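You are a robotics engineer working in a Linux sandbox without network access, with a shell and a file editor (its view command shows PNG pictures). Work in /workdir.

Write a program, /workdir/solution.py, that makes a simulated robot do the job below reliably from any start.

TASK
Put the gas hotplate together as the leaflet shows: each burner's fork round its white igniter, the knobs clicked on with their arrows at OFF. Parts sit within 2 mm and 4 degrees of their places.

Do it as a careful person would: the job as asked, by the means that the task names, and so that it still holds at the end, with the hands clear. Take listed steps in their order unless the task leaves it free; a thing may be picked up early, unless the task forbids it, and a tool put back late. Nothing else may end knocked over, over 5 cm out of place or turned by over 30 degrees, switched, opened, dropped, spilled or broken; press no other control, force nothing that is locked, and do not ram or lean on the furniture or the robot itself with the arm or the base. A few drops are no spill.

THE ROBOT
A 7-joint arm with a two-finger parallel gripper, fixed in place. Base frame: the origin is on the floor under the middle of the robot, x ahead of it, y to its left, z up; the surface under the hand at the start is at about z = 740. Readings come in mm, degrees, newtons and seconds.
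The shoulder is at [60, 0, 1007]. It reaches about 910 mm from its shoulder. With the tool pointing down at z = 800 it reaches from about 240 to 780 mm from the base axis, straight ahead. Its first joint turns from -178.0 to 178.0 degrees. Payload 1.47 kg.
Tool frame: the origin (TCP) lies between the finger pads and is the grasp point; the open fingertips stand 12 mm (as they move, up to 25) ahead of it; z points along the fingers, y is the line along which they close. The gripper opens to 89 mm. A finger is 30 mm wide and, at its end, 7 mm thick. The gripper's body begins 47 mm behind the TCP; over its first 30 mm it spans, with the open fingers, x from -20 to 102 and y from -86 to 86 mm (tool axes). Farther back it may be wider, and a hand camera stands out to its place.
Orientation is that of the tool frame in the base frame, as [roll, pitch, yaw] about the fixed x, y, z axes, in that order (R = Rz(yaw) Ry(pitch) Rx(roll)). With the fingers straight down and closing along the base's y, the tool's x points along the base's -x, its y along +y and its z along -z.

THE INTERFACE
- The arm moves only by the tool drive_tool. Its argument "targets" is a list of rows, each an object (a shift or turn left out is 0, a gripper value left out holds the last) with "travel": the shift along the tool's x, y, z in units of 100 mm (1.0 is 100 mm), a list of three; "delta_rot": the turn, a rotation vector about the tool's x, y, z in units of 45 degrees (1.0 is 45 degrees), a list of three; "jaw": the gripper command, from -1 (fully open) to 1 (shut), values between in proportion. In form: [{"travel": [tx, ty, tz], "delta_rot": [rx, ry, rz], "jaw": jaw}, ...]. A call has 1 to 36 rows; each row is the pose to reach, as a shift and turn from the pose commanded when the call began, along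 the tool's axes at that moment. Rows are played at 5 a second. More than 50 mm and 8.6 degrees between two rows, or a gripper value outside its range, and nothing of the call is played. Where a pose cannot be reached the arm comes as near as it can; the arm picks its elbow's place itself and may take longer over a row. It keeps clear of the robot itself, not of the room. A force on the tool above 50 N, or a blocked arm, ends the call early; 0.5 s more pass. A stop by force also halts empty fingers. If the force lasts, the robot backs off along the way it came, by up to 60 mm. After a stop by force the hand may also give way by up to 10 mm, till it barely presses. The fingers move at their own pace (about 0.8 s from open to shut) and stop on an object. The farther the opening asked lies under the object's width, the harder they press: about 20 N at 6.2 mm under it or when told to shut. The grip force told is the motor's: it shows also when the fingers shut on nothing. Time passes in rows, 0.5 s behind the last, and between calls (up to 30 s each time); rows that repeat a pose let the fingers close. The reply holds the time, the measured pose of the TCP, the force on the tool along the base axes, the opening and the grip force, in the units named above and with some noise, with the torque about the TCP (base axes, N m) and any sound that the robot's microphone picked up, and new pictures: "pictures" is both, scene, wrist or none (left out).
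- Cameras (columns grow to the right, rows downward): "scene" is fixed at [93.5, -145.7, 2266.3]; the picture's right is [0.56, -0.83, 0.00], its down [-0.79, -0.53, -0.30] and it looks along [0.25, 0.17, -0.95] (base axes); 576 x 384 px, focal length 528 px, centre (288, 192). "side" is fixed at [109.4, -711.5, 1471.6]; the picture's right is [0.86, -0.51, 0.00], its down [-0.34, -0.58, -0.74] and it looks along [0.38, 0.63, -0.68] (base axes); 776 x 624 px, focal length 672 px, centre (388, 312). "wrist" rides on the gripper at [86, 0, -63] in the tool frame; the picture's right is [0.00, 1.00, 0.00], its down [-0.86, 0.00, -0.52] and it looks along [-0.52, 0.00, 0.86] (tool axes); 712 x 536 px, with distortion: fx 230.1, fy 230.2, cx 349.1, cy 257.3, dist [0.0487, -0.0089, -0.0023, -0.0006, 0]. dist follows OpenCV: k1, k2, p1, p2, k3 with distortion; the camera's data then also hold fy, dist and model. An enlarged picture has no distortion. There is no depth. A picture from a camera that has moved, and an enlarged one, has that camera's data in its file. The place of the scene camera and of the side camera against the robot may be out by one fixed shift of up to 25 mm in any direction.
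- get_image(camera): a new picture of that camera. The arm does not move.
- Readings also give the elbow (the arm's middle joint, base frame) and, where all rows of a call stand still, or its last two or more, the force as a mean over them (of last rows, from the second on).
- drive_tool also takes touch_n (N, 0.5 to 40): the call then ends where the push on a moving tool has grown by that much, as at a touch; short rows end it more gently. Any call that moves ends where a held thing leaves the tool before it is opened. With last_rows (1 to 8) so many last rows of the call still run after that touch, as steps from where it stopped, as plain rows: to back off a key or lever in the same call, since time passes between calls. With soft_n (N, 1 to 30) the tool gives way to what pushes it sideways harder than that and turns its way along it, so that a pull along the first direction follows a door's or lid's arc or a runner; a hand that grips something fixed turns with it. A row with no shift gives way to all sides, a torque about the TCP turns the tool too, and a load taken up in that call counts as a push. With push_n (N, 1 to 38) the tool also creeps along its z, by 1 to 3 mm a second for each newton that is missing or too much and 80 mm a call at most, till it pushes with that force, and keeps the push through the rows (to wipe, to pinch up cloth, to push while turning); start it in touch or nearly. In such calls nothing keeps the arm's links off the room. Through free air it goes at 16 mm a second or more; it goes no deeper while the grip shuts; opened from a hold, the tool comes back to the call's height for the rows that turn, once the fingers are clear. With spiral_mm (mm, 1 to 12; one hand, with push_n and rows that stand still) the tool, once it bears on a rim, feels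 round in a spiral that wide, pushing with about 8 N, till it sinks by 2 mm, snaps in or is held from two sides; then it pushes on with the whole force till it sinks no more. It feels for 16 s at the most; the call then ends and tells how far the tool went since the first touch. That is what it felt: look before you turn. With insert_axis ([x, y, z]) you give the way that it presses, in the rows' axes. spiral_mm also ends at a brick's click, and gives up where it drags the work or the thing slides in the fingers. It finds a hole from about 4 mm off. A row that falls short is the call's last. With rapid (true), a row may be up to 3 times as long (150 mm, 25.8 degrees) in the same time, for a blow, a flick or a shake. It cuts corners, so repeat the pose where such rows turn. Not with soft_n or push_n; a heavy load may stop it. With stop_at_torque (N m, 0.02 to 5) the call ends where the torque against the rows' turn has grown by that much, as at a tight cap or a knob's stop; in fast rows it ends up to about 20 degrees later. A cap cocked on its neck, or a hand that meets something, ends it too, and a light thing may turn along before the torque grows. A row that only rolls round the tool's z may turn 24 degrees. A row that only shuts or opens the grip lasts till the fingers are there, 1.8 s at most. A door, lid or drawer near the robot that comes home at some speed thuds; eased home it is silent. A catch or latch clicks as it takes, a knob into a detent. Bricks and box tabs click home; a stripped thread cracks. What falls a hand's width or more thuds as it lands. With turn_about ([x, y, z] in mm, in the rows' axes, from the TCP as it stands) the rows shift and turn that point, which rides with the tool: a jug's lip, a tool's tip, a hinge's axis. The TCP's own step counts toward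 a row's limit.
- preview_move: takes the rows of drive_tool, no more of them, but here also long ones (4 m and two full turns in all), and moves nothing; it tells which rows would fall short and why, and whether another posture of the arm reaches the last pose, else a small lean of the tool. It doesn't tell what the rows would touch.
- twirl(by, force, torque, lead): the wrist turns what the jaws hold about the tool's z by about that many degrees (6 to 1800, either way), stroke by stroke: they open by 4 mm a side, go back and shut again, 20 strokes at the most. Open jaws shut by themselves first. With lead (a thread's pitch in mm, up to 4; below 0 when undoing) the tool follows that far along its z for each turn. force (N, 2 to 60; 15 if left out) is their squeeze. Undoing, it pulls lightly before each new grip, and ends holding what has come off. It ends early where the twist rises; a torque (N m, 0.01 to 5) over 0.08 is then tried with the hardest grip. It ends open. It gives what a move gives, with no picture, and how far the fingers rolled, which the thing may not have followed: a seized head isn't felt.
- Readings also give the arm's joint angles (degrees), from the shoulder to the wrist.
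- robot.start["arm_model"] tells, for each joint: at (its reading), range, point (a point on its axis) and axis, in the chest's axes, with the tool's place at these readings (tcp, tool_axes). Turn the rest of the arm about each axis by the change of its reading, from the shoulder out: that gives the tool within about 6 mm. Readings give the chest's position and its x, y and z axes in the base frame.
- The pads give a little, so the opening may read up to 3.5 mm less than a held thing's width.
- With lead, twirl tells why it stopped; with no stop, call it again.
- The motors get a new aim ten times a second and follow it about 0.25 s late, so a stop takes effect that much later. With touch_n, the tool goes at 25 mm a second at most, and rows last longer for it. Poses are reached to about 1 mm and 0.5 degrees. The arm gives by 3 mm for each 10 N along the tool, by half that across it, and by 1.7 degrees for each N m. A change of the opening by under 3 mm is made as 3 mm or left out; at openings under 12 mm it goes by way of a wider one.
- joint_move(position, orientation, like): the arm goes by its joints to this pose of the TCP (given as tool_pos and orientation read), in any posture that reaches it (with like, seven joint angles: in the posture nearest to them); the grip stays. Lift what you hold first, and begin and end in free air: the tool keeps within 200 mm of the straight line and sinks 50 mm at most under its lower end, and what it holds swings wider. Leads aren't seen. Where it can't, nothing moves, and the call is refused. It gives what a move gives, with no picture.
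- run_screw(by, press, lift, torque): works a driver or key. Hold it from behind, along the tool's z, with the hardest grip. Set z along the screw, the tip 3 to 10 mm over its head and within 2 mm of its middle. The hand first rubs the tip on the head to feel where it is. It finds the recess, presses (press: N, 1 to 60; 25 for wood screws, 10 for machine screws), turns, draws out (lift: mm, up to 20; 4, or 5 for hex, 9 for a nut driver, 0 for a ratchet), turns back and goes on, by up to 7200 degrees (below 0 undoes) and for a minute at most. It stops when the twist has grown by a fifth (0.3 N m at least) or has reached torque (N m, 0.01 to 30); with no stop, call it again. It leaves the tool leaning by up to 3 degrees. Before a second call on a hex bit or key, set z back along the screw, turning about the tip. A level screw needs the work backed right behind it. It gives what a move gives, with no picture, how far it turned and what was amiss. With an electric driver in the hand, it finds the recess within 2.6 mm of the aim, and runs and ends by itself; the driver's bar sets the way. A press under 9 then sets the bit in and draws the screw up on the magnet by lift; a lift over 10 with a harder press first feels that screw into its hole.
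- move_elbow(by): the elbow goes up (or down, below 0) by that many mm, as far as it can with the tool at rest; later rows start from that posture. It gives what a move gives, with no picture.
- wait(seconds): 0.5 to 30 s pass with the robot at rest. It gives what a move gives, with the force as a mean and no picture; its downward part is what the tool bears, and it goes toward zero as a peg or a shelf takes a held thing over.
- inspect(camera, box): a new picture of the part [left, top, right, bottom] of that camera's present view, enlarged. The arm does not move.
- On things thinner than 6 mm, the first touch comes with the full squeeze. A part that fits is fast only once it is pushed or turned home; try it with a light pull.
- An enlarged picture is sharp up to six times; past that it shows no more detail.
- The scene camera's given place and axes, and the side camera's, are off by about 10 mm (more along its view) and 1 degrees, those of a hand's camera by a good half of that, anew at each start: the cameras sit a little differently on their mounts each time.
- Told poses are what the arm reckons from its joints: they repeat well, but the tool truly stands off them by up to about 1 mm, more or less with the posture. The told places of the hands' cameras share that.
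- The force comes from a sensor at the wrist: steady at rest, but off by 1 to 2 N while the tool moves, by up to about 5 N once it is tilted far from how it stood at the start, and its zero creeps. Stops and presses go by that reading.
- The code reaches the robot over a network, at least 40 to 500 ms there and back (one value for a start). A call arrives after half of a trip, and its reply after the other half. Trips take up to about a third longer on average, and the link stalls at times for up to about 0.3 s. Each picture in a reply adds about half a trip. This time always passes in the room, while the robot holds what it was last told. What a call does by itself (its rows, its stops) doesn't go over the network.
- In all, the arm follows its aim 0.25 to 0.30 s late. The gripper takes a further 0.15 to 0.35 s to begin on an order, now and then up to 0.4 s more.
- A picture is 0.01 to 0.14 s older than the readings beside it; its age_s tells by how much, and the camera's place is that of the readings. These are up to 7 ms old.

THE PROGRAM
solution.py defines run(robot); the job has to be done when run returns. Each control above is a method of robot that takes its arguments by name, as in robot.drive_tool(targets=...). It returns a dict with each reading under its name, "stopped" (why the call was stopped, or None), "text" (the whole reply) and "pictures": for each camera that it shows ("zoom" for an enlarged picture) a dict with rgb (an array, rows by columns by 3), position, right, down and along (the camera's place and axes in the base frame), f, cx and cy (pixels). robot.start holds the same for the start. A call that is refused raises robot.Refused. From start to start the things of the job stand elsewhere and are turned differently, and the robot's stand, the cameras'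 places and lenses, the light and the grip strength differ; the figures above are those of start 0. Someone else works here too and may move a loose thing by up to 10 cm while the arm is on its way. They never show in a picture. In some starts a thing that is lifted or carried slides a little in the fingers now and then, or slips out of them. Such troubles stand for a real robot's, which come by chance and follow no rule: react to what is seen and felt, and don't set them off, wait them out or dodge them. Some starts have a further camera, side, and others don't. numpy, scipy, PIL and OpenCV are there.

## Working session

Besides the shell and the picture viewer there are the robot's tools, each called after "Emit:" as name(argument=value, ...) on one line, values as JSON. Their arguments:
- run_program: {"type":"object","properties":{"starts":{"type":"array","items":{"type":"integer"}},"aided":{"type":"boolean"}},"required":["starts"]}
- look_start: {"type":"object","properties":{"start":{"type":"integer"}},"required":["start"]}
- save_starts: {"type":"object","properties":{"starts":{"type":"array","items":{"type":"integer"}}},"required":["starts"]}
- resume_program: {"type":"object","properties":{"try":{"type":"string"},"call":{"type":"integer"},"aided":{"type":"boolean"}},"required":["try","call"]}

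Start 0 reads:
time: 0.0
tool_pos: [413.2, 208.6, 1059.7]
orientation: [179.9, 0.0, 180.0]
ft_force: [0.0, 0.0, 0.0]
torque: [0.0, 0.0, 0.0]
width: 89.0
gripper_force: 0.0
joint angles: [65.7, -15.9, -30.6, 115.7, -8.2, 78.2, -142.2]
elbow: [69.1, -45.1, 1301.0]
chest position: [0.1, 0.1, 1006.9]
chest axes: [[1.0, 0.0004, 0.0], [-0.0004, 1.0, 0.0], [0.0, 0.0, 1.0]]
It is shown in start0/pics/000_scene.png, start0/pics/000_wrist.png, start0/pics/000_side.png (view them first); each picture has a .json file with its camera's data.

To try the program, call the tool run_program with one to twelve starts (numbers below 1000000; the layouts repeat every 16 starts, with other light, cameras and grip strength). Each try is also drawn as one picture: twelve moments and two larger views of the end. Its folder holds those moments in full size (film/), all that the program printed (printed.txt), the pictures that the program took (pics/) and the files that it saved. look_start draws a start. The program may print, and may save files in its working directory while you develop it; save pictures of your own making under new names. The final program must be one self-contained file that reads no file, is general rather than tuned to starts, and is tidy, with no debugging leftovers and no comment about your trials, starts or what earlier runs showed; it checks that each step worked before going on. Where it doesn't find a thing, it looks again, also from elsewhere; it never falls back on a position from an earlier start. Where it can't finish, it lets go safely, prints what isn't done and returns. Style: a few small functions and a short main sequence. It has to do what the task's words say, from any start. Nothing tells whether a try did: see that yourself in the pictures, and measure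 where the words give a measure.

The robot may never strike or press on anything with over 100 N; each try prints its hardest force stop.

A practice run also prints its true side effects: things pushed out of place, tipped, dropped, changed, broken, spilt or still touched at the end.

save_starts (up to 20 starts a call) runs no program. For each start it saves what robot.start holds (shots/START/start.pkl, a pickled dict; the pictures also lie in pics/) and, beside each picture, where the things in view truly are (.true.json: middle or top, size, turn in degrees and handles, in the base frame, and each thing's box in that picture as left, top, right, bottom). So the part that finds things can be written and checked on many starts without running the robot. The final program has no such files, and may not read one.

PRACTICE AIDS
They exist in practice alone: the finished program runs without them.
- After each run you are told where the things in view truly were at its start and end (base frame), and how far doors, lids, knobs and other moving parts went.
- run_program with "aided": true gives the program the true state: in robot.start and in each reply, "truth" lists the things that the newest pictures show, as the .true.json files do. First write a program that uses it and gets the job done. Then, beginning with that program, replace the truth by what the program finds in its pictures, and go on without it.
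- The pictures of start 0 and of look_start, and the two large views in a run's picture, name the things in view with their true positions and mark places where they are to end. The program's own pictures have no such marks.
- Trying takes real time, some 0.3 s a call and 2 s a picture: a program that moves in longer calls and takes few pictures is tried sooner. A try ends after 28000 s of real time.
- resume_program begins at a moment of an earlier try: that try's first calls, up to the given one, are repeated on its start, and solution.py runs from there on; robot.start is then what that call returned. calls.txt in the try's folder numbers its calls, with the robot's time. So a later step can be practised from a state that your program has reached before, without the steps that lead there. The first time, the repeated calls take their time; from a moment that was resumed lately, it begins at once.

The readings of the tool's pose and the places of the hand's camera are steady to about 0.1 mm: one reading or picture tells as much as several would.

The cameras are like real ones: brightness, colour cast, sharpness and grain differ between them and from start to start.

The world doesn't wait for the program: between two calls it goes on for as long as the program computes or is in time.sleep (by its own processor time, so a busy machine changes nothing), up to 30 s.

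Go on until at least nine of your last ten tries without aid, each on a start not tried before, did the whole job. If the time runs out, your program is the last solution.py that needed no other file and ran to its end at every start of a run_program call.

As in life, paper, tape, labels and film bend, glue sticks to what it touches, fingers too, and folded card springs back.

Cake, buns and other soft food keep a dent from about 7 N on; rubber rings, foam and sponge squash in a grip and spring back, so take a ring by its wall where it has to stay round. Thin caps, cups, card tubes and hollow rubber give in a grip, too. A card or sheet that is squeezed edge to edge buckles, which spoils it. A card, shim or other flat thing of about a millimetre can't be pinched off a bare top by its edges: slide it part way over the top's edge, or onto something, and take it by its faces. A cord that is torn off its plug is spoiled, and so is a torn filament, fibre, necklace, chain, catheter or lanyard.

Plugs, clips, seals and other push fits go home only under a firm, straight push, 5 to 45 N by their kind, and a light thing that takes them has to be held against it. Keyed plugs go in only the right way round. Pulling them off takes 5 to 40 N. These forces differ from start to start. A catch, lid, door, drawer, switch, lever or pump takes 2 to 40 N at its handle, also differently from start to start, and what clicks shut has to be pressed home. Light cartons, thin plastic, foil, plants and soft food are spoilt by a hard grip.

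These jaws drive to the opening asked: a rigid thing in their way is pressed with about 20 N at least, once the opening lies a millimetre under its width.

```bash
cd /workdir; ls -laR . | head -50; cat start0/pics/*.json; nproc; free -g; python3 -V
```

```text
.:
total 16
drwxr-xr-x  4 agent agent 4096 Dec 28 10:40 .
drwxr-xr-x 22 root  root  4096 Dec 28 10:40 ..
drwxr-xr-x  2 agent agent 4096 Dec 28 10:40 pics
drwxr-xr-x  3 agent agent 4096 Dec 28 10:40 start0

./pics:
total 8
drwxr-xr-x 2 agent agent 4096 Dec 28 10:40 .
drwxr-xr-x 4 agent agent 4096 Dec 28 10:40 ..

./start0:
total 12
drwxr-xr-x 3 agent agent 4096 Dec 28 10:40 .
drwxr-xr-x 4 agent agent 4096 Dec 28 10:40 ..
drwxr-xr-x 2 agent agent 4096 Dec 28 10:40 pics

./start0/pics:
total 1676
drwxr-xr-x 2 agent agent   4096 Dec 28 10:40 .
drwxr-xr-x 3 agent agent   4096 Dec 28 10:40 ..
-rw-r--r-- 1 agent agent    195 Jan  1  1970 000_scene.json
-rw-r--r-- 1 agent agent 402871 Jan  1  1970 000_scene.png
-rw-r--r-- 1 agent agent    196 Jan  1  1970 000_side.json
-rw-r--r-- 1 agent agent 727191 Jan  1  1970 000_side.png
-rw-r--r-- 1 agent agent    269 Jan  1  1970 000_wrist.json
-rw-r--r-- 1 agent agent 560152 Jan  1  1970 000_wrist.png
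{"position": [93.5, -145.7, 2266.3], "right": [0.5598, -0.8286, 0.0], "down": [-0.7913, -0.5345, -0.2969], "along": [0.246, 0.1662, -0.9549], "f": 527.5, "cx": 288.0, "cy": 192.0, "age_s": 0.017}{"position": [109.4, -711.5, 1471.6], "right": [0.8605, -0.5094, 0.0], "down": [-0.3443, -0.5817, -0.7369], "along": [0.3754, 0.6342, -0.676], "f": 672.1, "cx": 388.0, "cy": 312.0, "age_s": 0.014}{"position": [326.0, 208.0, 1122.1], "right": [0.0003, 1.0, 0.0007], "down": [0.856, -0.0007, 0.517], "along": [0.517, 0.0004, -0.856], "f": 230.1, "cx": 349.1, "cy": 257.3, "fy": 230.2, "dist": [0.0487, -0.0089, -0.0023, -0.0006, 0], "model": "radial", "age_s": 0.017}2
               total        used        free      shared  buff/cache   available
Mem:               3           0           3           0           0           3
Swap:              0           0           0
Python 3.13.15
```

View /workdir/start0/pics/000_scene.png

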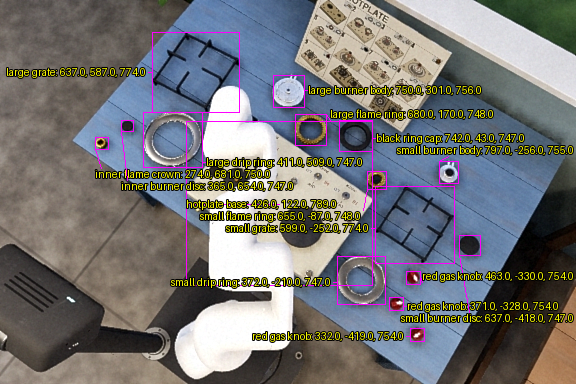

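View /workdir/start0/pics/000_wrist.png

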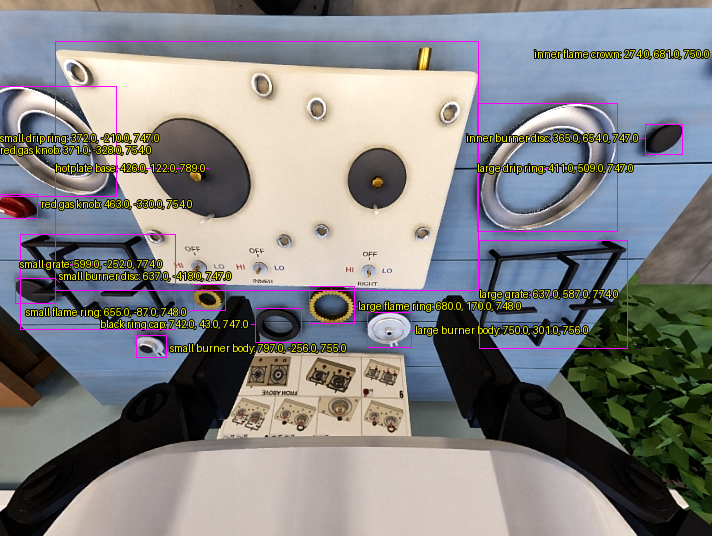

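View /workdir/start0/pics/000_side.png

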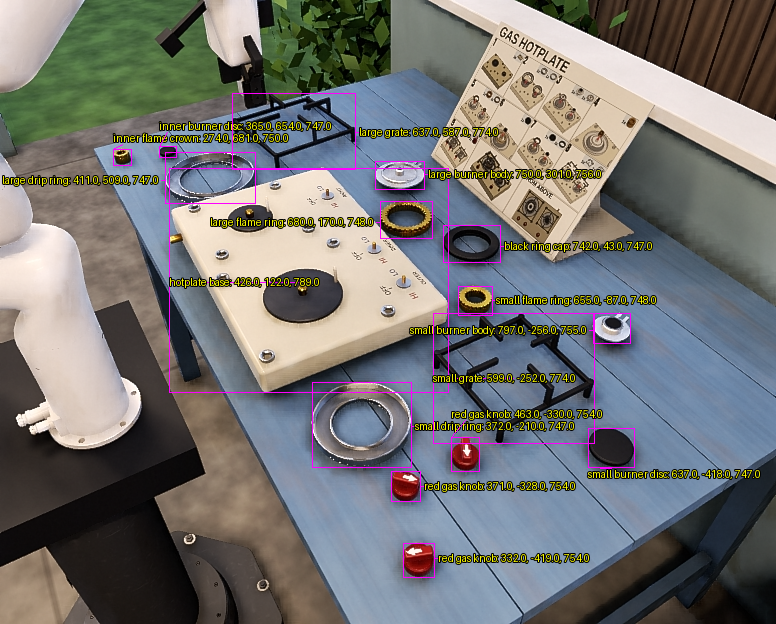

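Emit:
save_starts(starts=[0,1,2,3,4,5,6,7,8,9,10,11,12,13,14,15])

```text
shots/0: start.pkl, pics/000_scene.true.json, pics/000_wrist.true.json, pics/000_side.true.json
shots/1: start.pkl, pics/000_scene.true.json, pics/000_wrist.true.json, pics/000_side.true.json
shots/2: start.pkl, pics/000_scene.true.json, pics/000_wrist.true.json, pics/000_side.true.json
shots/3: start.pkl, pics/000_scene.true.json, pics/000_wrist.true.json, pics/000_side.true.json
shots/4: start.pkl, pics/000_scene.true.json, pics/000_wrist.true.json, pics/000_side.true.json
shots/5: start.pkl, pics/000_scene.true.json, pics/000_wrist.true.json, pics/000_side.true.json
shots/6: start.pkl, pics/000_scene.true.json, pics/000_wrist.true.json, pics/000_side.true.json
shots/7: start.pkl, pics/000_scene.true.json, pics/000_wrist.true.json, pics/000_side.true.json
shots/8: start.pkl, pics/000_scene.true.json, pics/000_wrist.true.json, pics/000_side.true.json
shots/9: start.pkl, pics/000_scene.true.json, pics/000_wrist.true.json, pics/000_side.true.json
shots/10: start.pkl, pics/000_scene.true.json, pics/000_wrist.true.json, pics/000_side.true.json
shots/11: start.pkl, pics/000_scene.true.json, pics/000_wrist.true.json, pics/000_side.true.json
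shots/12: start.pkl, pics/000_scene.true.json, pics/000_wrist.true.json, pics/000_side.true.json
shots/13: start.pkl, pics/000_scene.true.json, pics/000_wrist.true.json, pics/000_side.true.json
shots/14: start.pkl, pics/000_scene.true.json, pics/000_wrist.true.json, pics/000_side.true.json
shots/15: start.pkl, pics/000_scene.true.json, pics/000_wrist.true.json, pics/000_side.true.json
```

Emit:
look_start(start=1)

```text
time: 0.0
tool_pos: [442.3, 137.2, 1043.3]
orientation: [-180.0, 0.2, 179.9]
ft_force: [0.0, 0.0, 0.0]
torque: [0.0, 0.0, 0.0]
width: 88.7
gripper_force: 0.0
joint angles: [50.7, -16.2, -27.1, 119.2, -7.7, 75.3, -153.4]
elbow: [54.8, -43.9, 1301.2]
chest position: [-0.1, 0.1, 1006.9]
chest axes: [[1.0, 0.0, 0.0], [0.0, 1.0, 0.0], [0.0, 0.0, 1.0]]
pictures: runs/002_start1/pics/000_scene.png, runs/002_start1/pics/000_wrist.png, runs/002_start1/pics/000_side.png
```

```bash
cd /workdir; ls -la shots/0 shots/0/pics; cat shots/0/pics/000_scene.true.json; echo; python3 -c "
import pickle
d=pickle.load(open('shots/0/start.pkl','rb'))
for k,v in d.items():
    if k=='pictures':
        for c,p in v.items(): print(c,{a:(b if a!='rgb' else b.shape) for a,b in p.items()})
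    else: print(k,v)
"; pip list 2>/dev/null
```

```text
shots/0:
total 3200
drwxr-xr-x  3 agent agent    4096 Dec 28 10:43 .
drwxr-xr-x 18 agent agent    4096 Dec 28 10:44 ..
drwxr-xr-x  2 agent agent    4096 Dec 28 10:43 pics
-rw-r--r--  1 agent agent 3264270 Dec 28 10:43 start.pkl

shots/0/pics:
total 1684
drwxr-xr-x 2 agent agent   4096 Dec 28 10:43 .
drwxr-xr-x 3 agent agent   4096 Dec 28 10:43 ..
-rw-r--r-- 1 agent agent    195 Jan  1  1970 000_scene.json
-rw-r--r-- 1 agent agent 394723 Jan  1  1970 000_scene.png
-rw-r--r-- 1 agent agent   2820 Jan  1  1970 000_scene.true.json
-rw-r--r-- 1 agent agent    196 Jan  1  1970 000_side.json
-rw-r--r-- 1 agent agent 726757 Jan  1  1970 000_side.png
-rw-r--r-- 1 agent agent   2822 Jan  1  1970 000_side.true.json
-rw-r--r-- 1 agent agent    269 Jan  1  1970 000_wrist.json
-rw-r--r-- 1 agent agent 564102 Jan  1  1970 000_wrist.png
-rw-r--r-- 1 agent agent   2784 Jan  1  1970 000_wrist.true.json
{"time_s": 0.0, "things": [{"name": "hotplate base", "centre": [426.0, 122.0, 789.0], "size": [460.0, 331.0, 97.0], "yaw": 88.0, "tilt": 0, "foot_top_z": [740.0, 837.0], "box": [186, 121, 372, 285]}, {"name": "large drip ring", "centre": [411.0, 509.0, 747.0], "size": [178.0, 178.0, 14.0], "yaw": 97.0, "tilt": 0, "foot_top_z": [740.0, 754.0], "box": [143, 112, 202, 167]}, {"name": "large burner body", "centre": [750.0, 301.0, 756.0], "size": [100.0, 112.0, 32.0], "yaw": 108.0, "tilt": 0, "foot_top_z": [740.0, 771.0], "box": [273, 75, 304, 107]}, {"name": "large flame ring", "centre": [680.0, 170.0, 748.0], "size": [96.0, 96.0, 17.0], "yaw": -90.0, "tilt": 0, "foot_top_z": [740.0, 757.0], "box": [295, 114, 326, 145]}, {"name": "black ring cap", "centre": [742.0, 43.0, 747.0], "size": [100.0, 100.0, 14.0], "yaw": -101.0, "tilt": 0, "foot_top_z":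 [740.0, 754.0], "box": [339, 120, 372, 151]}, {"name": "inner flame crown", "centre": [274.0, 681.0, 750.0], "size": [30.0, 32.0, 21.0], "yaw": -152.0, "tilt": 0, "foot_top_z": [740.0, 761.0], "box": [95, 137, 108, 149]}, {"name": "inner burner disc", "centre": [365.0, 654.0, 747.0], "size": [36.0, 36.0, 14.0], "yaw": 168.0, "tilt": 0, "foot_top_z": [740.0, 754.0], "box": [121, 120, 133, 131]}, {"name": "large grate", "centre": [637.0, 587.0, 774.0], "size": [204.0, 204.0, 68.0], "yaw": -175.0, "tilt": 0, "foot_top_z": [740.0, 808.0], "box": [152, 32, 239, 112]}, {"name": "small drip ring", "centre": [372.0, -210.0, 747.0], "size": [134.0, 134.0, 14.0], "yaw": -86.0, "tilt": 0, "foot_top_z": [740.0, 754.0], "box": [337, 256, 385, 304]}, {"name": "small burner body", "centre": [797.0, -256.0, 755.0], "size": [56.0, 68.0, 30.0], "yaw": 107.0, "tilt": 0, "foot_top_z": [740.0, 769.0], "box": [439, 161, 458, 183]}, {"name": "small flame ring", "centre": [655.0, -87.0, 748.0], "size": [53.0, 53.0, 17.0], "yaw": 162.0, "tilt": 0, "foot_top_z": [740.0, 757.0], "box": [367, 171, 386, 189]}, {"name": "small burner disc", "centre": [637.0, -418.0, 747.0], "size": [58.0, 58.0, 14.0], "yaw": 25.0, "tilt": 0, "foot_top_z": [740.0, 754.0], "box": [459, 235, 480, 255]}, {"name": "small grate", "centre": [599.0, -252.0, 774.0], "size": [166.0, 166.0, 68.0], "yaw": -91.0, "tilt": 0, "foot_top_z": [740.0, 808.0], "box": [375, 186, 454, 263]}, {"name": "red gas knob", "centre": [332.0, -419.0, 754.0], "size": [33.0, 34.0, 27.0], "yaw": 69.0, "tilt": 0, "foot_top_z": [740.0, 767.0], "box": [410, 328, 424, 341]}, {"name": "red gas knob", "centre": [371.0, -328.0, 754.0], "size": [33.0, 34.0, 27.0], "yaw": -137.0, "tilt": 0, "foot_top_z": [740.0, 767.0], "box": [389, 297, 403, 310]}, {"name":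 "red gas knob", "centre": [463.0, -330.0, 754.0], "size": [33.0, 34.0, 27.0], "yaw": 150.0, "tilt": 0, "foot_top_z": [740.0, 767.0], "box": [406, 271, 420, 284]}]}
stopped None
text time: 0.0
tool_pos: [413.2, 208.6, 1059.7]
orientation: [179.9, 0.0, 180.0]
ft_force: [0.0, 0.0, 0.0]
torque: [0.0, 0.0, 0.0]
width: 89.0
gripper_force: 0.0
joint angles: [65.7, -15.9, -30.6, 115.7, -8.2, 78.2, -142.2]
elbow: [69.1, -45.1, 1301.0]
chest position: [0.1, 0.1, 1006.9]
chest axes: [[1.0, 0.0004, 0.0], [-0.0004, 1.0, 0.0], [0.0, 0.0, 1.0]]
time 0.0
tool_pos [413.2, 208.6, 1059.7]
orientation [179.9, 0.0, 180.0]
ft_force [0.0, 0.0, 0.0]
torque [0.0, 0.0, 0.0]
width 89.0
gripper_force 0.0
joint angles [65.7, -15.9, -30.6, 115.7, -8.2, 78.2, -142.2]
elbow [69.1, -45.1, 1301.0]
chest position [0.1, 0.1, 1006.9]
chest axes [[1.0, 0.0004, 0.0], [-0.0004, 1.0, 0.0], [0.0, 0.0, 1.0]]
scene {'position': array([  93.5, -145.7, 2266.3]), 'right': array([ 0.5598, -0.8286,  0.    ]), 'down': array([-0.7913, -0.5345, -0.2969]), 'along': array([ 0.246 ,  0.1662, -0.9549]), 'f': 527.5, 'cx': 288.0, 'cy': 192.0, 'age_s': 0.017, 'rgb': (384, 576, 3)}
wrist {'position': array([ 326. ,  208. , 1122.1]), 'right': array([3.e-04, 1.e+00, 7.e-04]), 'down': array([ 8.56e-01, -7.00e-04,  5.17e-01]), 'along': array([ 5.17e-01,  4.00e-04, -8.56e-01]), 'f': 230.1, 'cx': 349.1, 'cy': 257.3, 'fy': 230.2, 'dist': array([ 0.0487, -0.0089, -0.0023, -0.0006,  0.    ]), 'model': 'radial', 'age_s': 0.017, 'rgb': (536, 712, 3)}
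side {'position': array([ 109.4, -711.5, 1471.6]), 'right': array([ 0.8605, -0.5094,  0.    ]), 'down': array([-0.3443, -0.5817, -0.7369]), 'along': array([ 0.3754,  0.6342, -0.676 ]), 'f': 672.1, 'cx': 388.0, 'cy': 312.0, 'age_s': 0.014, 'rgb': (624, 776, 3)}
arm_model {'at': [65.69, -15.94, -30.57, 115.71, -8.16, 78.17, -142.19], 'range': [[-175.0, 175.0], [-116.0, 118.0], [-175.0, 175.0], [-3.0, 181.0], [-175.0, 175.0], [-95.0, 178.0], [-175.0, 175.0]], 'point': [[60.0, 0.0, 0.0], [60.0, 0.0, 0.0], [26.9, -73.3, 281.7], [69.1, -44.7, 294.2], [353.3, 161.6, 299.3], [353.3, 161.6, 299.3], [413.4, 208.2, 202.4]], 'axis': [[0.0, 0.0, 1.0], [-0.9114, 0.4116, 0.0], [-0.113, -0.2502, 0.9616], [-0.5834, 0.8001, 0.1397], [0.7737, 0.5997, -0.2042], [-0.6125, 0.7905, 0.0008], [0.0002, 0.0011, -1.0]], 'slides': [False, False, False, False, False, False, False], 'tcp': [413.4, 208.4, 52.6], 'tool_axes': [[-1.0, 0.0007, -0.0002], [0.0007, 1.0, 0.0011], [0.0002, 0.0011, -1.0]]}
```

View /workdir/runs/002_start1/pics/000_side.png

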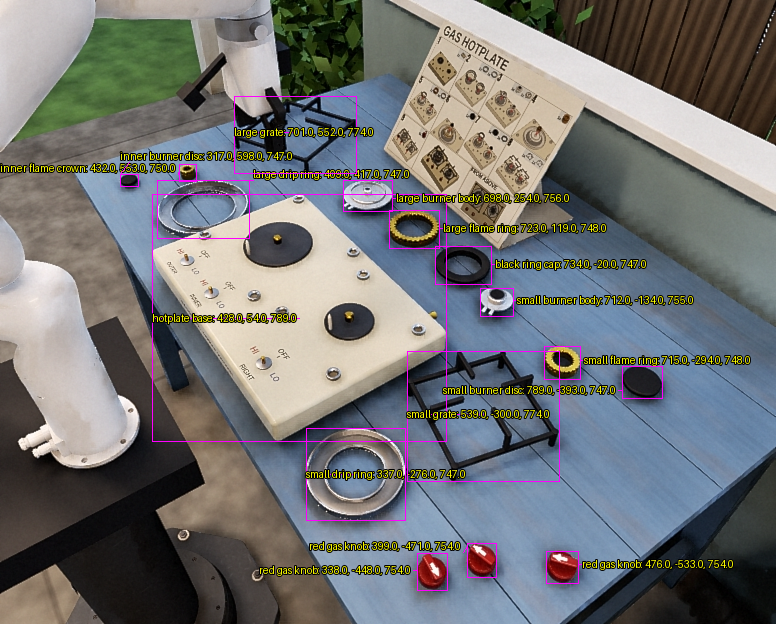

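View /workdir/runs/002_start1/pics/000_scene.png

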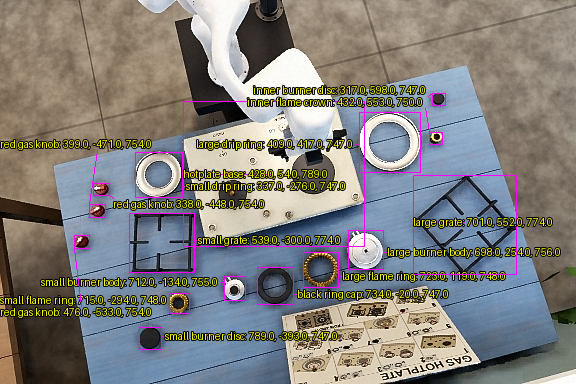

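```bash
cd /workdir; mkdir -p v; cat > sheet.py <<'E'
import sys,cv2,numpy as np
def sheet(ims,cols,w=None):
    h0=max(i.shape[0] for i in ims); w0=max(i.shape[1] for i in ims)
    rows=(len(ims)+cols-1)//cols
    S=np.zeros((rows*h0,cols*w0,3),np.uint8)
    for k,i in enumerate(ims):
        S[k//cols*h0:k//cols*h0+i.shape[0],k%cols*w0:k%cols*w0+i.shape[1]]=i
    if w: S=cv2.resize(S,None,fx=w/S.shape[1],fy=w/S.shape[1],interpolation=cv2.INTER_AREA)
    return S
if __name__=='__main__':
    out=sys.argv[1]; cols=int(sys.argv[2]); w=int(sys.argv[3])
    cv2.imwrite(out,sheet([cv2.imread(f) for f in sys.argv[4:]],cols,w))
E
python3 sheet.py v/scenes.png 4 2000 $(for i in $(seq 0 15); do echo shots/$i/pics/000_scene.png; done)
python3 - <<'E'
import json,pickle,numpy as np
allt={}
for s in range(16):
    d=pickle.load(open(f'/workdir/shots/{s}/start.pkl','rb'))
    print(s,d['tool_pos'],{c:(np.round(p['position']).tolist(),p['rgb'].shape[:2],p['f']) for c,p in d['pictures'].items()}, d['chest position'])
    T={}
    for c in ['scene','side','wrist']:
        for t in json.load(open(f'/workdir/shots/{s}/pics/000_{c}.true.json'))['things']:
            T[(t['name'],tuple(t['centre']))]=t
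    for k,t in T.items(): allt.setdefault(k[0],[]).append((s,t['centre'],t['size'],t['yaw']))
for n,l in allt.items():
    print(n)
    for r in l: print('   ',*r)
E
```

```text
0 [413.2, 208.6, 1059.7] {'scene': ([94.0, -146.0, 2266.0], (384, 576), 527.5), 'wrist': ([326.0, 208.0, 1122.0], (536, 712), 230.1), 'side': ([109.0, -712.0, 1472.0], (624, 776), 672.1)} [0.1, 0.1, 1006.9]
1 [442.3, 137.2, 1043.3] {'scene': ([673.0, 31.0, 1977.0], (384, 576), 427.6), 'wrist': ([355.0, 137.0, 1106.0], (536, 712), 230.1), 'side': ([96.0, -700.0, 1539.0], (624, 776), 659.0)} [-0.1, 0.1, 1006.9]
2 [351.0, -227.7, 1094.8] {'scene': ([632.0, 215.0, 1951.0], (384, 576), 413.7), 'wrist': ([265.0, -228.0, 1158.0], (536, 712), 230.1), 'side': ([-9.0, 981.0, 1867.0], (624, 776), 767.1)} [-0.1, 0.1, 1007.0]
3 [377.3, 104.1, 1116.1] {'scene': ([157.0, 96.0, 1973.0], (384, 576), 460.9), 'wrist': ([291.0, 105.0, 1179.0], (536, 712), 230.1), 'side': ([248.0, -702.0, 1674.0], (624, 776), 630.5)} [0.0, 0.0, 1007.1]
4 [390.4, 23.4, 1076.3] {'scene': ([77.0, 149.0, 2268.0], (384, 576), 527.5), 'wrist': ([304.0, 23.0, 1139.0], (536, 712), 230.1), 'side': ([179.0, 805.0, 1614.0], (624, 776), 544.1)} [0.1, 0.1, 1007.0]
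5 [427.8, -319.6, 1063.9] {'scene': ([225.0, 257.0, 1939.0], (384, 576), 344.8), 'wrist': ([340.0, -320.0, 1127.0], (536, 712), 230.1), 'side': ([125.0, -662.0, 2089.0], (624, 776), 830.8)} [-0.1, -0.0, 1007.2]
6 [425.8, 4.2, 1110.7] {'scene': ([293.0, 24.0, 1947.0], (384, 576), 472.5), 'wrist': ([339.0, 4.0, 1173.0], (536, 712), 230.1), 'side': ([-0.0, 662.0, 1566.0], (624, 776), 568.1)} [-0.1, 0.0, 1006.9]
7 [450.5, -65.1, 1053.6] {'scene': ([670.0, 82.0, 1997.0], (384, 576), 469.6), 'wrist': ([365.0, -66.0, 1116.0], (536, 712), 230.1), 'side': ([-297.0, 978.0, 1628.0], (624, 776), 857.2)} [0.2, 0.0, 1007.2]
8 [427.7, 23.6, 1013.2] {'scene': ([87.0, -362.0, 2236.0], (384, 576), 527.5), 'wrist': ([342.0, 24.0, 1076.0], (536, 712), 230.1), 'side': ([234.0, -756.0, 1618.0], (624, 776), 672.8)} [-0.1, 0.0, 1007.0]
9 [428.9, -317.8, 1027.6] {'scene': ([211.0, -383.0, 2256.0], (384, 576), 469.4), 'wrist': ([342.0, -318.0, 1090.0], (536, 712), 230.1), 'side': ([58.0, 1213.0, 1664.0], (624, 776), 797.4)} [0.1, 0.1, 1007.0]
10 [405.2, -228.6, 1068.0] {'scene': ([204.0, -141.0, 2286.0], (384, 576), 527.5), 'wrist': ([320.0, -228.0, 1130.0], (536, 712), 230.1), 'side': ([60.0, 1088.0, 1786.0], (624, 776), 758.0)} [-0.0, -0.0, 1007.1]
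11 [485.8, -34.7, 1011.9] {'scene': ([231.0, 9.0, 1915.0], (384, 576), 484.4), 'wrist': ([400.0, -36.0, 1075.0], (536, 712), 230.1), 'side': ([54.0, 794.0, 1934.0], (624, 776), 765.4)} [0.0, 0.1, 1007.0]
12 [375.6, 112.2, 1113.2] {'scene': ([329.0, 64.0, 1967.0], (384, 576), 473.6), 'wrist': ([291.0, 112.0, 1176.0], (536, 712), 230.1), 'side': ([232.0, 798.0, 1607.0], (624, 776), 538.1)} [-0.1, -0.0, 1007.0]
13 [431.5, 191.7, 1094.1] {'scene': ([137.0, -22.0, 1901.0], (384, 576), 466.4), 'wrist': ([346.0, 192.0, 1157.0], (536, 712), 230.1), 'side': ([34.0, -682.0, 1522.0], (624, 776), 625.3)} [-0.2, -0.0, 1007.1]
14 [516.8, 89.8, 1047.1] {'scene': ([302.0, -123.0, 1958.0], (384, 576), 370.4), 'wrist': ([430.0, 88.0, 1110.0], (536, 712), 230.1), 'side': ([-136.0, 1014.0, 1770.0], (624, 776), 819.7)} [-0.3, 0.1, 1007.0]
15 [417.4, -108.5, 1078.1] {'scene': ([623.0, -15.0, 1965.0], (384, 576), 422.5), 'wrist': ([330.0, -109.0, 1141.0], (536, 712), 230.1), 'side': ([203.0, 620.0, 1768.0], (624, 776), 539.7)} [0.0, -0.1, 1006.9]
hotplate base
    0 [426.0, 122.0, 789.0] [460.0, 331.0, 97.0] 88.0
    1 [428.0, 54.0, 789.0] [460.0, 331.0, 97.0] -89.0
    2 [419.0, 110.0, 789.0] [460.0, 331.0, 97.0] -89.0
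    3 [436.0, 80.0, 789.0] [460.0, 331.0, 97.0] -91.0
    4 [439.0, 85.0, 789.0] [460.0, 331.0, 97.0] -91.0
    5 [418.0, 79.0, 789.0] [460.0, 331.0, 97.0] -92.0
    6 [425.0, 22.0, 789.0] [460.0, 331.0, 97.0] -88.0
    7 [445.0, 70.0, 789.0] [460.0, 331.0, 97.0] -90.0
    8 [421.0, 23.0, 789.0] [460.0, 331.0, 97.0] -92.0
    9 [445.0, 70.0, 789.0] [460.0, 331.0, 97.0] -90.0
    10 [446.0, 70.0, 789.0] [460.0, 331.0, 97.0] -90.0
    11 [446.0, -30.0, 789.0] [460.0, 331.0, 97.0] -90.0
    12 [428.0, 57.0, 789.0] [460.0, 331.0, 97.0] -87.0
    13 [473.0, 37.0, 789.0] [460.0, 331.0, 97.0] -90.0
    14 [433.0, 69.0, 789.0] [460.0, 331.0, 97.0] -89.0
    15 [433.0, 81.0, 789.0] [460.0, 331.0, 97.0] -90.0
large drip ring
    0 [411.0, 509.0, 747.0] [178.0, 178.0, 14.0] 97.0
    1 [409.0, 417.0, 747.0] [178.0, 178.0, 14.0] -94.0
    2 [457.0, 499.0, 747.0] [178.0, 178.0, 14.0] -109.0
    3 [375.0, 462.0, 747.0] [178.0, 178.0, 14.0] -120.0
    4 [378.0, 445.0, 747.0] [178.0, 178.0, 14.0] -77.0
    5 [365.0, 453.0, 747.0] [178.0, 178.0, 14.0] 178.0
    6 [360.0, 376.0, 747.0] [178.0, 178.0, 14.0] -91.0
    7 [387.0, 418.0, 747.0] [178.0, 178.0, 14.0] -88.0
    8 [400.0, 424.0, 747.0] [178.0, 178.0, 14.0] 22.0
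    9 [352.0, 416.0, 747.0] [178.0, 178.0, 14.0] -82.0
    10 [362.0, 451.0, 747.0] [178.0, 178.0, 14.0] 104.0
    11 [310.0, 346.0, 747.0] [178.0, 178.0, 14.0] -86.0
    12 [391.0, 428.0, 747.0] [178.0, 178.0, 14.0] -70.0
    13 [454.0, 384.0, 747.0] [178.0, 178.0, 14.0] -98.0
    14 [400.0, 447.0, 747.0] [178.0, 178.0, 14.0] -99.0
    15 [357.0, 452.0, 747.0] [178.0, 178.0, 14.0] -83.0
large burner body
    0 [750.0, 301.0, 756.0] [100.0, 112.0, 32.0] 108.0
    1 [698.0, 254.0, 756.0] [100.0, 112.0, 32.0] -77.0
    2 [706.0, 320.0, 756.0] [100.0, 112.0, 32.0] -87.0
    3 [699.0, 301.0, 756.0] [100.0, 112.0, 32.0] -67.0
    4 [694.0, 253.0, 756.0] [100.0, 112.0, 32.0] -65.0
    5 [699.0, 203.0, 756.0] [100.0, 112.0, 32.0] -169.0
    6 [724.0, 208.0, 756.0] [100.0, 112.0, 32.0] 118.0
    7 [719.0, 216.0, 756.0] [100.0, 112.0, 32.0] -72.0
    8 [735.0, 213.0, 756.0] [100.0, 112.0, 32.0] -81.0
    9 [720.0, 271.0, 756.0] [100.0, 112.0, 32.0] -15.0
    10 [721.0, 264.0, 756.0] [100.0, 112.0, 32.0] -51.0
    11 [719.0, 179.0, 756.0] [100.0, 112.0, 32.0] -78.0
    12 [693.0, 252.0, 756.0] [100.0, 112.0, 32.0] -90.0
    13 [742.0, 205.0, 756.0] [100.0, 112.0, 32.0] -53.0
    14 [743.0, 239.0, 756.0] [100.0, 112.0, 32.0] 92.0
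    15 [710.0, 271.0, 756.0] [100.0, 112.0, 32.0] -79.0
large flame ring
    0 [680.0, 170.0, 748.0] [96.0, 96.0, 17.0] -90.0
    1 [723.0, 119.0, 748.0] [96.0, 96.0, 17.0] -89.0
    2 [676.0, 197.0, 748.0] [96.0, 96.0, 17.0] -98.0
    3 [687.0, 102.0, 748.0] [96.0, 96.0, 17.0] -89.0
    4 [701.0, 114.0, 748.0] [96.0, 96.0, 17.0] -87.0
    5 [696.0, 52.0, 748.0] [96.0, 96.0, 17.0] -100.0
    6 [669.0, 71.0, 748.0] [96.0, 96.0, 17.0] -91.0
    7 [715.0, 71.0, 748.0] [96.0, 96.0, 17.0] -176.0
    8 [678.0, 77.0, 748.0] [96.0, 96.0, 17.0] -96.0
    9 [690.0, 126.0, 748.0] [96.0, 96.0, 17.0] -82.0
    10 [711.0, 101.0, 748.0] [96.0, 96.0, 17.0] -86.0
    11 [699.0, 33.0, 748.0] [96.0, 96.0, 17.0] -84.0
    12 [692.0, 108.0, 748.0] [96.0, 96.0, 17.0] -172.0
    13 [738.0, 67.0, 748.0] [96.0, 96.0, 17.0] -91.0
    14 [675.0, 115.0, 748.0] [96.0, 96.0, 17.0] -97.0
    15 [672.0, 119.0, 748.0] [96.0, 96.0, 17.0] -92.0
black ring cap
    0 [742.0, 43.0, 747.0] [100.0, 100.0, 14.0] -101.0
    1 [734.0, -20.0, 747.0] [100.0, 100.0, 14.0] -3.0
    2 [686.0, -33.0, 747.0] [100.0, 100.0, 14.0] -158.0
    3 [695.0, -30.0, 747.0] [100.0, 100.0, 14.0] -85.0
    4 [720.0, -60.0, 747.0] [100.0, 100.0, 14.0] 88.0
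    5 [718.0, -73.0, 747.0] [100.0, 100.0, 14.0] -179.0
    6 [725.0, -76.0, 747.0] [100.0, 100.0, 14.0] -125.0
    7 [745.0, -53.0, 747.0] [100.0, 100.0, 14.0] -86.0
    8 [748.0, -57.0, 747.0] [100.0, 100.0, 14.0] -95.0
    9 [709.0, -16.0, 747.0] [100.0, 100.0, 14.0] -151.0
    10 [698.0, -45.0, 747.0] [100.0, 100.0, 14.0] -80.0
    11 [693.0, -134.0, 747.0] [100.0, 100.0, 14.0] -111.0
    12 [673.0, -19.0, 747.0] [100.0, 100.0, 14.0] -91.0
    13 [785.0, -59.0, 747.0] [100.0, 100.0, 14.0] 75.0
    14 [731.0, -9.0, 747.0] [100.0, 100.0, 14.0] -88.0
    15 [748.0, -15.0, 747.0] [100.0, 100.0, 14.0] 158.0
inner flame crown
    0 [274.0, 681.0, 750.0] [30.0, 32.0, 21.0] -152.0
    1 [432.0, 553.0, 750.0] [30.0, 32.0, 21.0] -74.0
    2 [408.0, 671.0, 750.0] [30.0, 32.0, 21.0] -67.0
    3 [431.0, 628.0, 750.0] [30.0, 32.0, 21.0] 170.0
    4 [422.0, 663.0, 750.0] [30.0, 32.0, 21.0] 89.0
    5 [451.0, 594.0, 750.0] [30.0, 32.0, 21.0] 125.0
    6 [535.0, 560.0, 750.0] [30.0, 32.0, 21.0] 15.0
    7 [323.0, 631.0, 750.0] [30.0, 32.0, 21.0] 63.0
    8 [375.0, 588.0, 750.0] [30.0, 32.0, 21.0] 161.0
    9 [440.0, 592.0, 750.0] [30.0, 32.0, 21.0] -121.0
    10 [415.0, 654.0, 750.0] [30.0, 32.0, 21.0] -40.0
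    11 [300.0, 489.0, 750.0] [30.0, 32.0, 21.0] -115.0
    12 [407.0, 588.0, 750.0] [30.0, 32.0, 21.0] -172.0
    13 [313.0, 327.0, 750.0] [30.0, 32.0, 21.0] 144.0
    14 [417.0, 669.0, 750.0] [30.0, 32.0, 21.0] 144.0
    15 [303.0, 616.0, 750.0] [30.0, 32.0, 21.0] -149.0
inner burner disc
    0 [365.0, 654.0, 747.0] [36.0, 36.0, 14.0] 168.0
    1 [317.0, 598.0, 747.0] [36.0, 36.0, 14.0] 27.0
    2 [301.0, 614.0, 747.0] [36.0, 36.0, 14.0] -25.0
    3 [304.0, 662.0, 747.0] [36.0, 36.0, 14.0] 22.0
    4 [393.0, 590.0, 747.0] [36.0, 36.0, 14.0] -91.0
    5 [328.0, 622.0, 747.0] [36.0, 36.0, 14.0] -24.0
    6 [384.0, 575.0, 747.0] [36.0, 36.0, 14.0] 157.0
    7 [437.0, 578.0, 747.0] [36.0, 36.0, 14.0] -140.0
    8 [298.0, 590.0, 747.0] [36.0, 36.0, 14.0] 171.0
    9 [340.0, 660.0, 747.0] [36.0, 36.0, 14.0] -62.0
    10 [523.0, 340.0, 747.0] [36.0, 36.0, 14.0] 57.0
    11 [523.0, 254.0, 747.0] [36.0, 36.0, 14.0] 71.0
    12 [338.0, 591.0, 747.0] [36.0, 36.0, 14.0] -149.0
    13 [485.0, 543.0, 747.0] [36.0, 36.0, 14.0] 45.0
    14 [381.0, 599.0, 747.0] [36.0, 36.0, 14.0] 136.0
    15 [443.0, 611.0, 747.0] [36.0, 36.0, 14.0] -108.0
large grate
    0 [637.0, 587.0, 774.0] [204.0, 204.0, 68.0] -175.0
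    1 [701.0, 552.0, 774.0] [204.0, 204.0, 68.0] -155.0
    2 [738.0, 533.0, 774.0] [204.0, 204.0, 68.0] -121.0
    3 [648.0, 533.0, 774.0] [204.0, 204.0, 68.0] -65.0
    4 [672.0, 486.0, 774.0] [204.0, 204.0, 68.0] -133.0
    5 [630.0, 487.0, 774.0] [204.0, 204.0, 68.0] 118.0
    6 [634.0, 406.0, 774.0] [204.0, 204.0, 68.0] -175.0
    7 [679.0, 541.0, 774.0] [204.0, 204.0, 68.0] 68.0
    8 [657.0, 398.0, 774.0] [204.0, 204.0, 68.0] 96.0
    9 [734.0, 475.0, 774.0] [204.0, 204.0, 68.0] -98.0
    10 [698.0, 489.0, 774.0] [204.0, 204.0, 68.0] 18.0
    11 [587.0, 426.0, 774.0] [204.0, 204.0, 68.0] 10.0
    12 [680.0, 478.0, 774.0] [204.0, 204.0, 68.0] 21.0
    13 [706.0, 505.0, 774.0] [204.0, 204.0, 68.0] -74.0
    14 [666.0, 525.0, 774.0] [204.0, 204.0, 68.0] -167.0
    15 [599.0, 454.0, 774.0] [204.0, 204.0, 68.0] -90.0
small drip ring
    0 [372.0, -210.0, 747.0] [134.0, 134.0, 14.0] -86.0
    1 [337.0, -276.0, 747.0] [134.0, 134.0, 14.0] -91.0
    2 [348.0, -218.0, 747.0] [134.0, 134.0, 14.0] -81.0
    3 [445.0, -269.0, 747.0] [134.0, 134.0, 14.0] -91.0
    4 [364.0, -250.0, 747.0] [134.0, 134.0, 14.0] -108.0
    5 [382.0, -284.0, 747.0] [134.0, 134.0, 14.0] -22.0
    6 [328.0, -322.0, 747.0] [134.0, 134.0, 14.0] -102.0
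    7 [360.0, -275.0, 747.0] [134.0, 134.0, 14.0] -1.0
    8 [375.0, -317.0, 747.0] [134.0, 134.0, 14.0] -1.0
    9 [342.0, -268.0, 747.0] [134.0, 134.0, 14.0] -82.0
    10 [352.0, -270.0, 747.0] [134.0, 134.0, 14.0] -89.0
    11 [357.0, -378.0, 747.0] [134.0, 134.0, 14.0] -72.0
    12 [392.0, -266.0, 747.0] [134.0, 134.0, 14.0] 1.0
    13 [394.0, -338.0, 747.0] [134.0, 134.0, 14.0] -91.0
    14 [483.0, -473.0, 747.0] [134.0, 134.0, 14.0] -179.0
    15 [350.0, -244.0, 747.0] [134.0, 134.0, 14.0] -11.0
small burner body
    0 [797.0, -256.0, 755.0] [56.0, 68.0, 30.0] 107.0
    1 [712.0, -134.0, 755.0] [56.0, 68.0, 30.0] -66.0
    2 [722.0, -167.0, 755.0] [56.0, 68.0, 30.0] -175.0
    3 [652.0, -290.0, 755.0] [56.0, 68.0, 30.0] -97.0
    4 [722.0, -280.0, 755.0] [56.0, 68.0, 30.0] -34.0
    5 [847.0, -240.0, 755.0] [56.0, 68.0, 30.0] 153.0
    6 [677.0, -252.0, 755.0] [56.0, 68.0, 30.0] -111.0
    7 [712.0, -168.0, 755.0] [56.0, 68.0, 30.0] 96.0
    8 [677.0, -210.0, 755.0] [56.0, 68.0, 30.0] -113.0
    9 [746.0, -226.0, 755.0] [56.0, 68.0, 30.0] 145.0
    10 [684.0, -166.0, 755.0] [56.0, 68.0, 30.0] -34.0
    11 [696.0, -260.0, 755.0] [56.0, 68.0, 30.0] -95.0
    12 [723.0, -134.0, 755.0] [56.0, 68.0, 30.0] 76.0
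    13 [748.0, -177.0, 755.0] [56.0, 68.0, 30.0] 83.0
    14 [709.0, -233.0, 755.0] [56.0, 68.0, 30.0] 100.0
    15 [709.0, -193.0, 755.0] [56.0, 68.0, 30.0] -7.0
small flame ring
    0 [655.0, -87.0, 748.0] [53.0, 53.0, 17.0] 162.0
    1 [715.0, -294.0, 748.0] [53.0, 53.0, 17.0] -69.0
    2 [727.0, -333.0, 748.0] [53.0, 53.0, 17.0] 114.0
    3 [751.0, -386.0, 748.0] [53.0, 53.0, 17.0] 16.0
    4 [804.0, -185.0, 748.0] [53.0, 53.0, 17.0] -61.0
    5 [771.0, -371.0, 748.0] [53.0, 53.0, 17.0] 70.0
    6 [458.0, -306.0, 748.0] [53.0, 53.0, 17.0] -13.0
    7 [856.0, -231.0, 748.0] [53.0, 53.0, 17.0] -48.0
    8 [829.0, -216.0, 748.0] [53.0, 53.0, 17.0] 140.0
    9 [853.0, -227.0, 748.0] [53.0, 53.0, 17.0] -143.0
    10 [755.0, -268.0, 748.0] [53.0, 53.0, 17.0] 80.0
    11 [799.0, -424.0, 748.0] [53.0, 53.0, 17.0] 83.0
    12 [618.0, -480.0, 748.0] [53.0, 53.0, 17.0] 97.0
    13 [767.0, -264.0, 748.0] [53.0, 53.0, 17.0] 2.0
    14 [718.0, -134.0, 748.0] [53.0, 53.0, 17.0] -48.0
    15 [753.0, -386.0, 748.0] [53.0, 53.0, 17.0] -107.0
small burner disc
    0 [637.0, -418.0, 747.0] [58.0, 58.0, 14.0] 25.0
    1 [789.0, -393.0, 747.0] [58.0, 58.0, 14.0] -169.0
    2 [514.0, -421.0, 747.0] [58.0, 58.0, 14.0] 78.0
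    3 [807.0, -119.0, 747.0] [58.0, 58.0, 14.0] 161.0
    4 [710.0, -411.0, 747.0] [58.0, 58.0, 14.0] -5.0
    5 [638.0, -205.0, 747.0] [58.0, 58.0, 14.0] 98.0
    6 [823.0, -329.0, 747.0] [58.0, 58.0, 14.0] -126.0
    7 [720.0, -312.0, 747.0] [58.0, 58.0, 14.0] 151.0
    8 [725.0, -314.0, 747.0] [58.0, 58.0, 14.0] -113.0
    9 [691.0, -417.0, 747.0] [58.0, 58.0, 14.0] -90.0
    10 [796.0, -414.0, 747.0] [58.0, 58.0, 14.0] -62.0
    11 [710.0, -396.0, 747.0] [58.0, 58.0, 14.0] 162.0
    12 [822.0, -283.0, 747.0] [58.0, 58.0, 14.0] 119.0
    13 [807.0, -403.0, 747.0] [58.0, 58.0, 14.0] -60.0
    14 [642.0, -463.0, 747.0] [58.0, 58.0, 14.0] 89.0
    15 [813.0, -264.0, 747.0] [58.0, 58.0, 14.0] -155.0
small grate
    0 [599.0, -252.0, 774.0] [166.0, 166.0, 68.0] -91.0
    1 [539.0, -300.0, 774.0] [166.0, 166.0, 68.0] -104.0
    2 [570.0, -233.0, 774.0] [166.0, 166.0, 68.0] -87.0
    3 [589.0, -460.0, 774.0] [166.0, 166.0, 68.0] -98.0
    4 [558.0, -265.0, 774.0] [166.0, 166.0, 68.0] -97.0
    5 [602.0, -396.0, 774.0] [166.0, 166.0, 68.0] 57.0
    6 [614.0, -469.0, 774.0] [166.0, 166.0, 68.0] -1.0
    7 [562.0, -332.0, 774.0] [166.0, 166.0, 68.0] -84.0
    8 [582.0, -483.0, 774.0] [166.0, 166.0, 68.0] -90.0
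    9 [542.0, -275.0, 774.0] [166.0, 166.0, 68.0] -87.0
    10 [561.0, -343.0, 774.0] [166.0, 166.0, 68.0] 126.0
    11 [547.0, -373.0, 774.0] [166.0, 166.0, 68.0] 90.0
    12 [625.0, -292.0, 774.0] [166.0, 166.0, 68.0] -96.0
    13 [595.0, -370.0, 774.0] [166.0, 166.0, 68.0] -106.0
    14 [560.0, -300.0, 774.0] [166.0, 166.0, 68.0] -92.0
    15 [542.0, -278.0, 774.0] [166.0, 166.0, 68.0] -97.0
red gas knob
    0 [332.0, -419.0, 754.0] [33.0, 34.0, 27.0] 69.0
    0 [371.0, -328.0, 754.0] [33.0, 34.0, 27.0] -137.0
    0 [463.0, -330.0, 754.0] [33.0, 34.0, 27.0] 150.0
    1 [338.0, -448.0, 754.0] [33.0, 34.0, 27.0] 173.0
    1 [476.0, -533.0, 754.0] [33.0, 34.0, 27.0] 39.0
    1 [399.0, -471.0, 754.0] [33.0, 34.0, 27.0] 15.0
    2 [311.0, -341.0, 754.0] [33.0, 34.0, 27.0] -103.0
    2 [418.0, -437.0, 754.0] [33.0, 34.0, 27.0] 29.0
    2 [429.0, -347.0, 754.0] [33.0, 34.0, 27.0] 104.0
    3 [348.0, -395.0, 754.0] [33.0, 34.0, 27.0] 71.0
    3 [356.0, -485.0, 754.0] [33.0, 34.0, 27.0] 45.0
    3 [439.0, -383.0, 754.0] [33.0, 34.0, 27.0] -42.0
    4 [350.0, -389.0, 754.0] [33.0, 34.0, 27.0] -178.0
    4 [377.0, -516.0, 754.0] [33.0, 34.0, 27.0] 49.0
    4 [456.0, -444.0, 754.0] [33.0, 34.0, 27.0] -26.0
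    5 [309.0, -459.0, 754.0] [33.0, 34.0, 27.0] 91.0
    5 [421.0, -513.0, 754.0] [33.0, 34.0, 27.0] -165.0
    5 [372.0, -428.0, 754.0] [33.0, 34.0, 27.0] 56.0
    6 [364.0, -458.0, 754.0] [33.0, 34.0, 27.0] -37.0
    6 [385.0, -525.0, 754.0] [33.0, 34.0, 27.0] -46.0
    6 [451.0, -439.0, 754.0] [33.0, 34.0, 27.0] -115.0
    7 [436.0, -524.0, 754.0] [33.0, 34.0, 27.0] 40.0
    7 [351.0, -467.0, 754.0] [33.0, 34.0, 27.0] 25.0
    7 [498.0, -508.0, 754.0] [33.0, 34.0, 27.0] -31.0
    8 [349.0, -471.0, 754.0] [33.0, 34.0, 27.0] 179.0
    8 [460.0, -527.0, 754.0] [33.0, 34.0, 27.0] -159.0
    8 [499.0, -352.0, 754.0] [33.0, 34.0, 27.0] 18.0
    9 [385.0, -390.0, 754.0] [33.0, 34.0, 27.0] -90.0
    9 [323.0, -495.0, 754.0] [33.0, 34.0, 27.0] 162.0
    9 [420.0, -513.0, 754.0] [33.0, 34.0, 27.0] 130.0
    10 [311.0, -458.0, 754.0] [33.0, 34.0, 27.0] -2.0
    10 [285.0, -402.0, 754.0] [33.0, 34.0, 27.0] 132.0
    10 [405.0, -509.0, 754.0] [33.0, 34.0, 27.0] -133.0
    11 [374.0, -516.0, 754.0] [33.0, 34.0, 27.0] 95.0
    11 [526.0, -497.0, 754.0] [33.0, 34.0, 27.0] 22.0
    11 [437.0, -567.0, 754.0] [33.0, 34.0, 27.0] -127.0
    12 [276.0, -507.0, 754.0] [33.0, 34.0, 27.0] -20.0
    12 [354.0, -427.0, 754.0] [33.0, 34.0, 27.0] -75.0
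    12 [431.0, -443.0, 754.0] [33.0, 34.0, 27.0] 28.0
    13 [305.0, -516.0, 754.0] [33.0, 34.0, 27.0] 64.0
    13 [416.0, -478.0, 754.0] [33.0, 34.0, 27.0] 83.0
    13 [430.0, -565.0, 754.0] [33.0, 34.0, 27.0] -167.0
    14 [289.0, -485.0, 754.0] [33.0, 34.0, 27.0] 12.0
    14 [370.0, -297.0, 754.0] [33.0, 34.0, 27.0] 77.0
    14 [438.0, -323.0, 754.0] [33.0, 34.0, 27.0] -112.0
    15 [335.0, -385.0, 754.0] [33.0, 34.0, 27.0] 2.0
    15 [418.0, -452.0, 754.0] [33.0, 34.0, 27.0] 24.0
    15 [478.0, -426.0, 754.0] [33.0, 34.0, 27.0] 156.0
```

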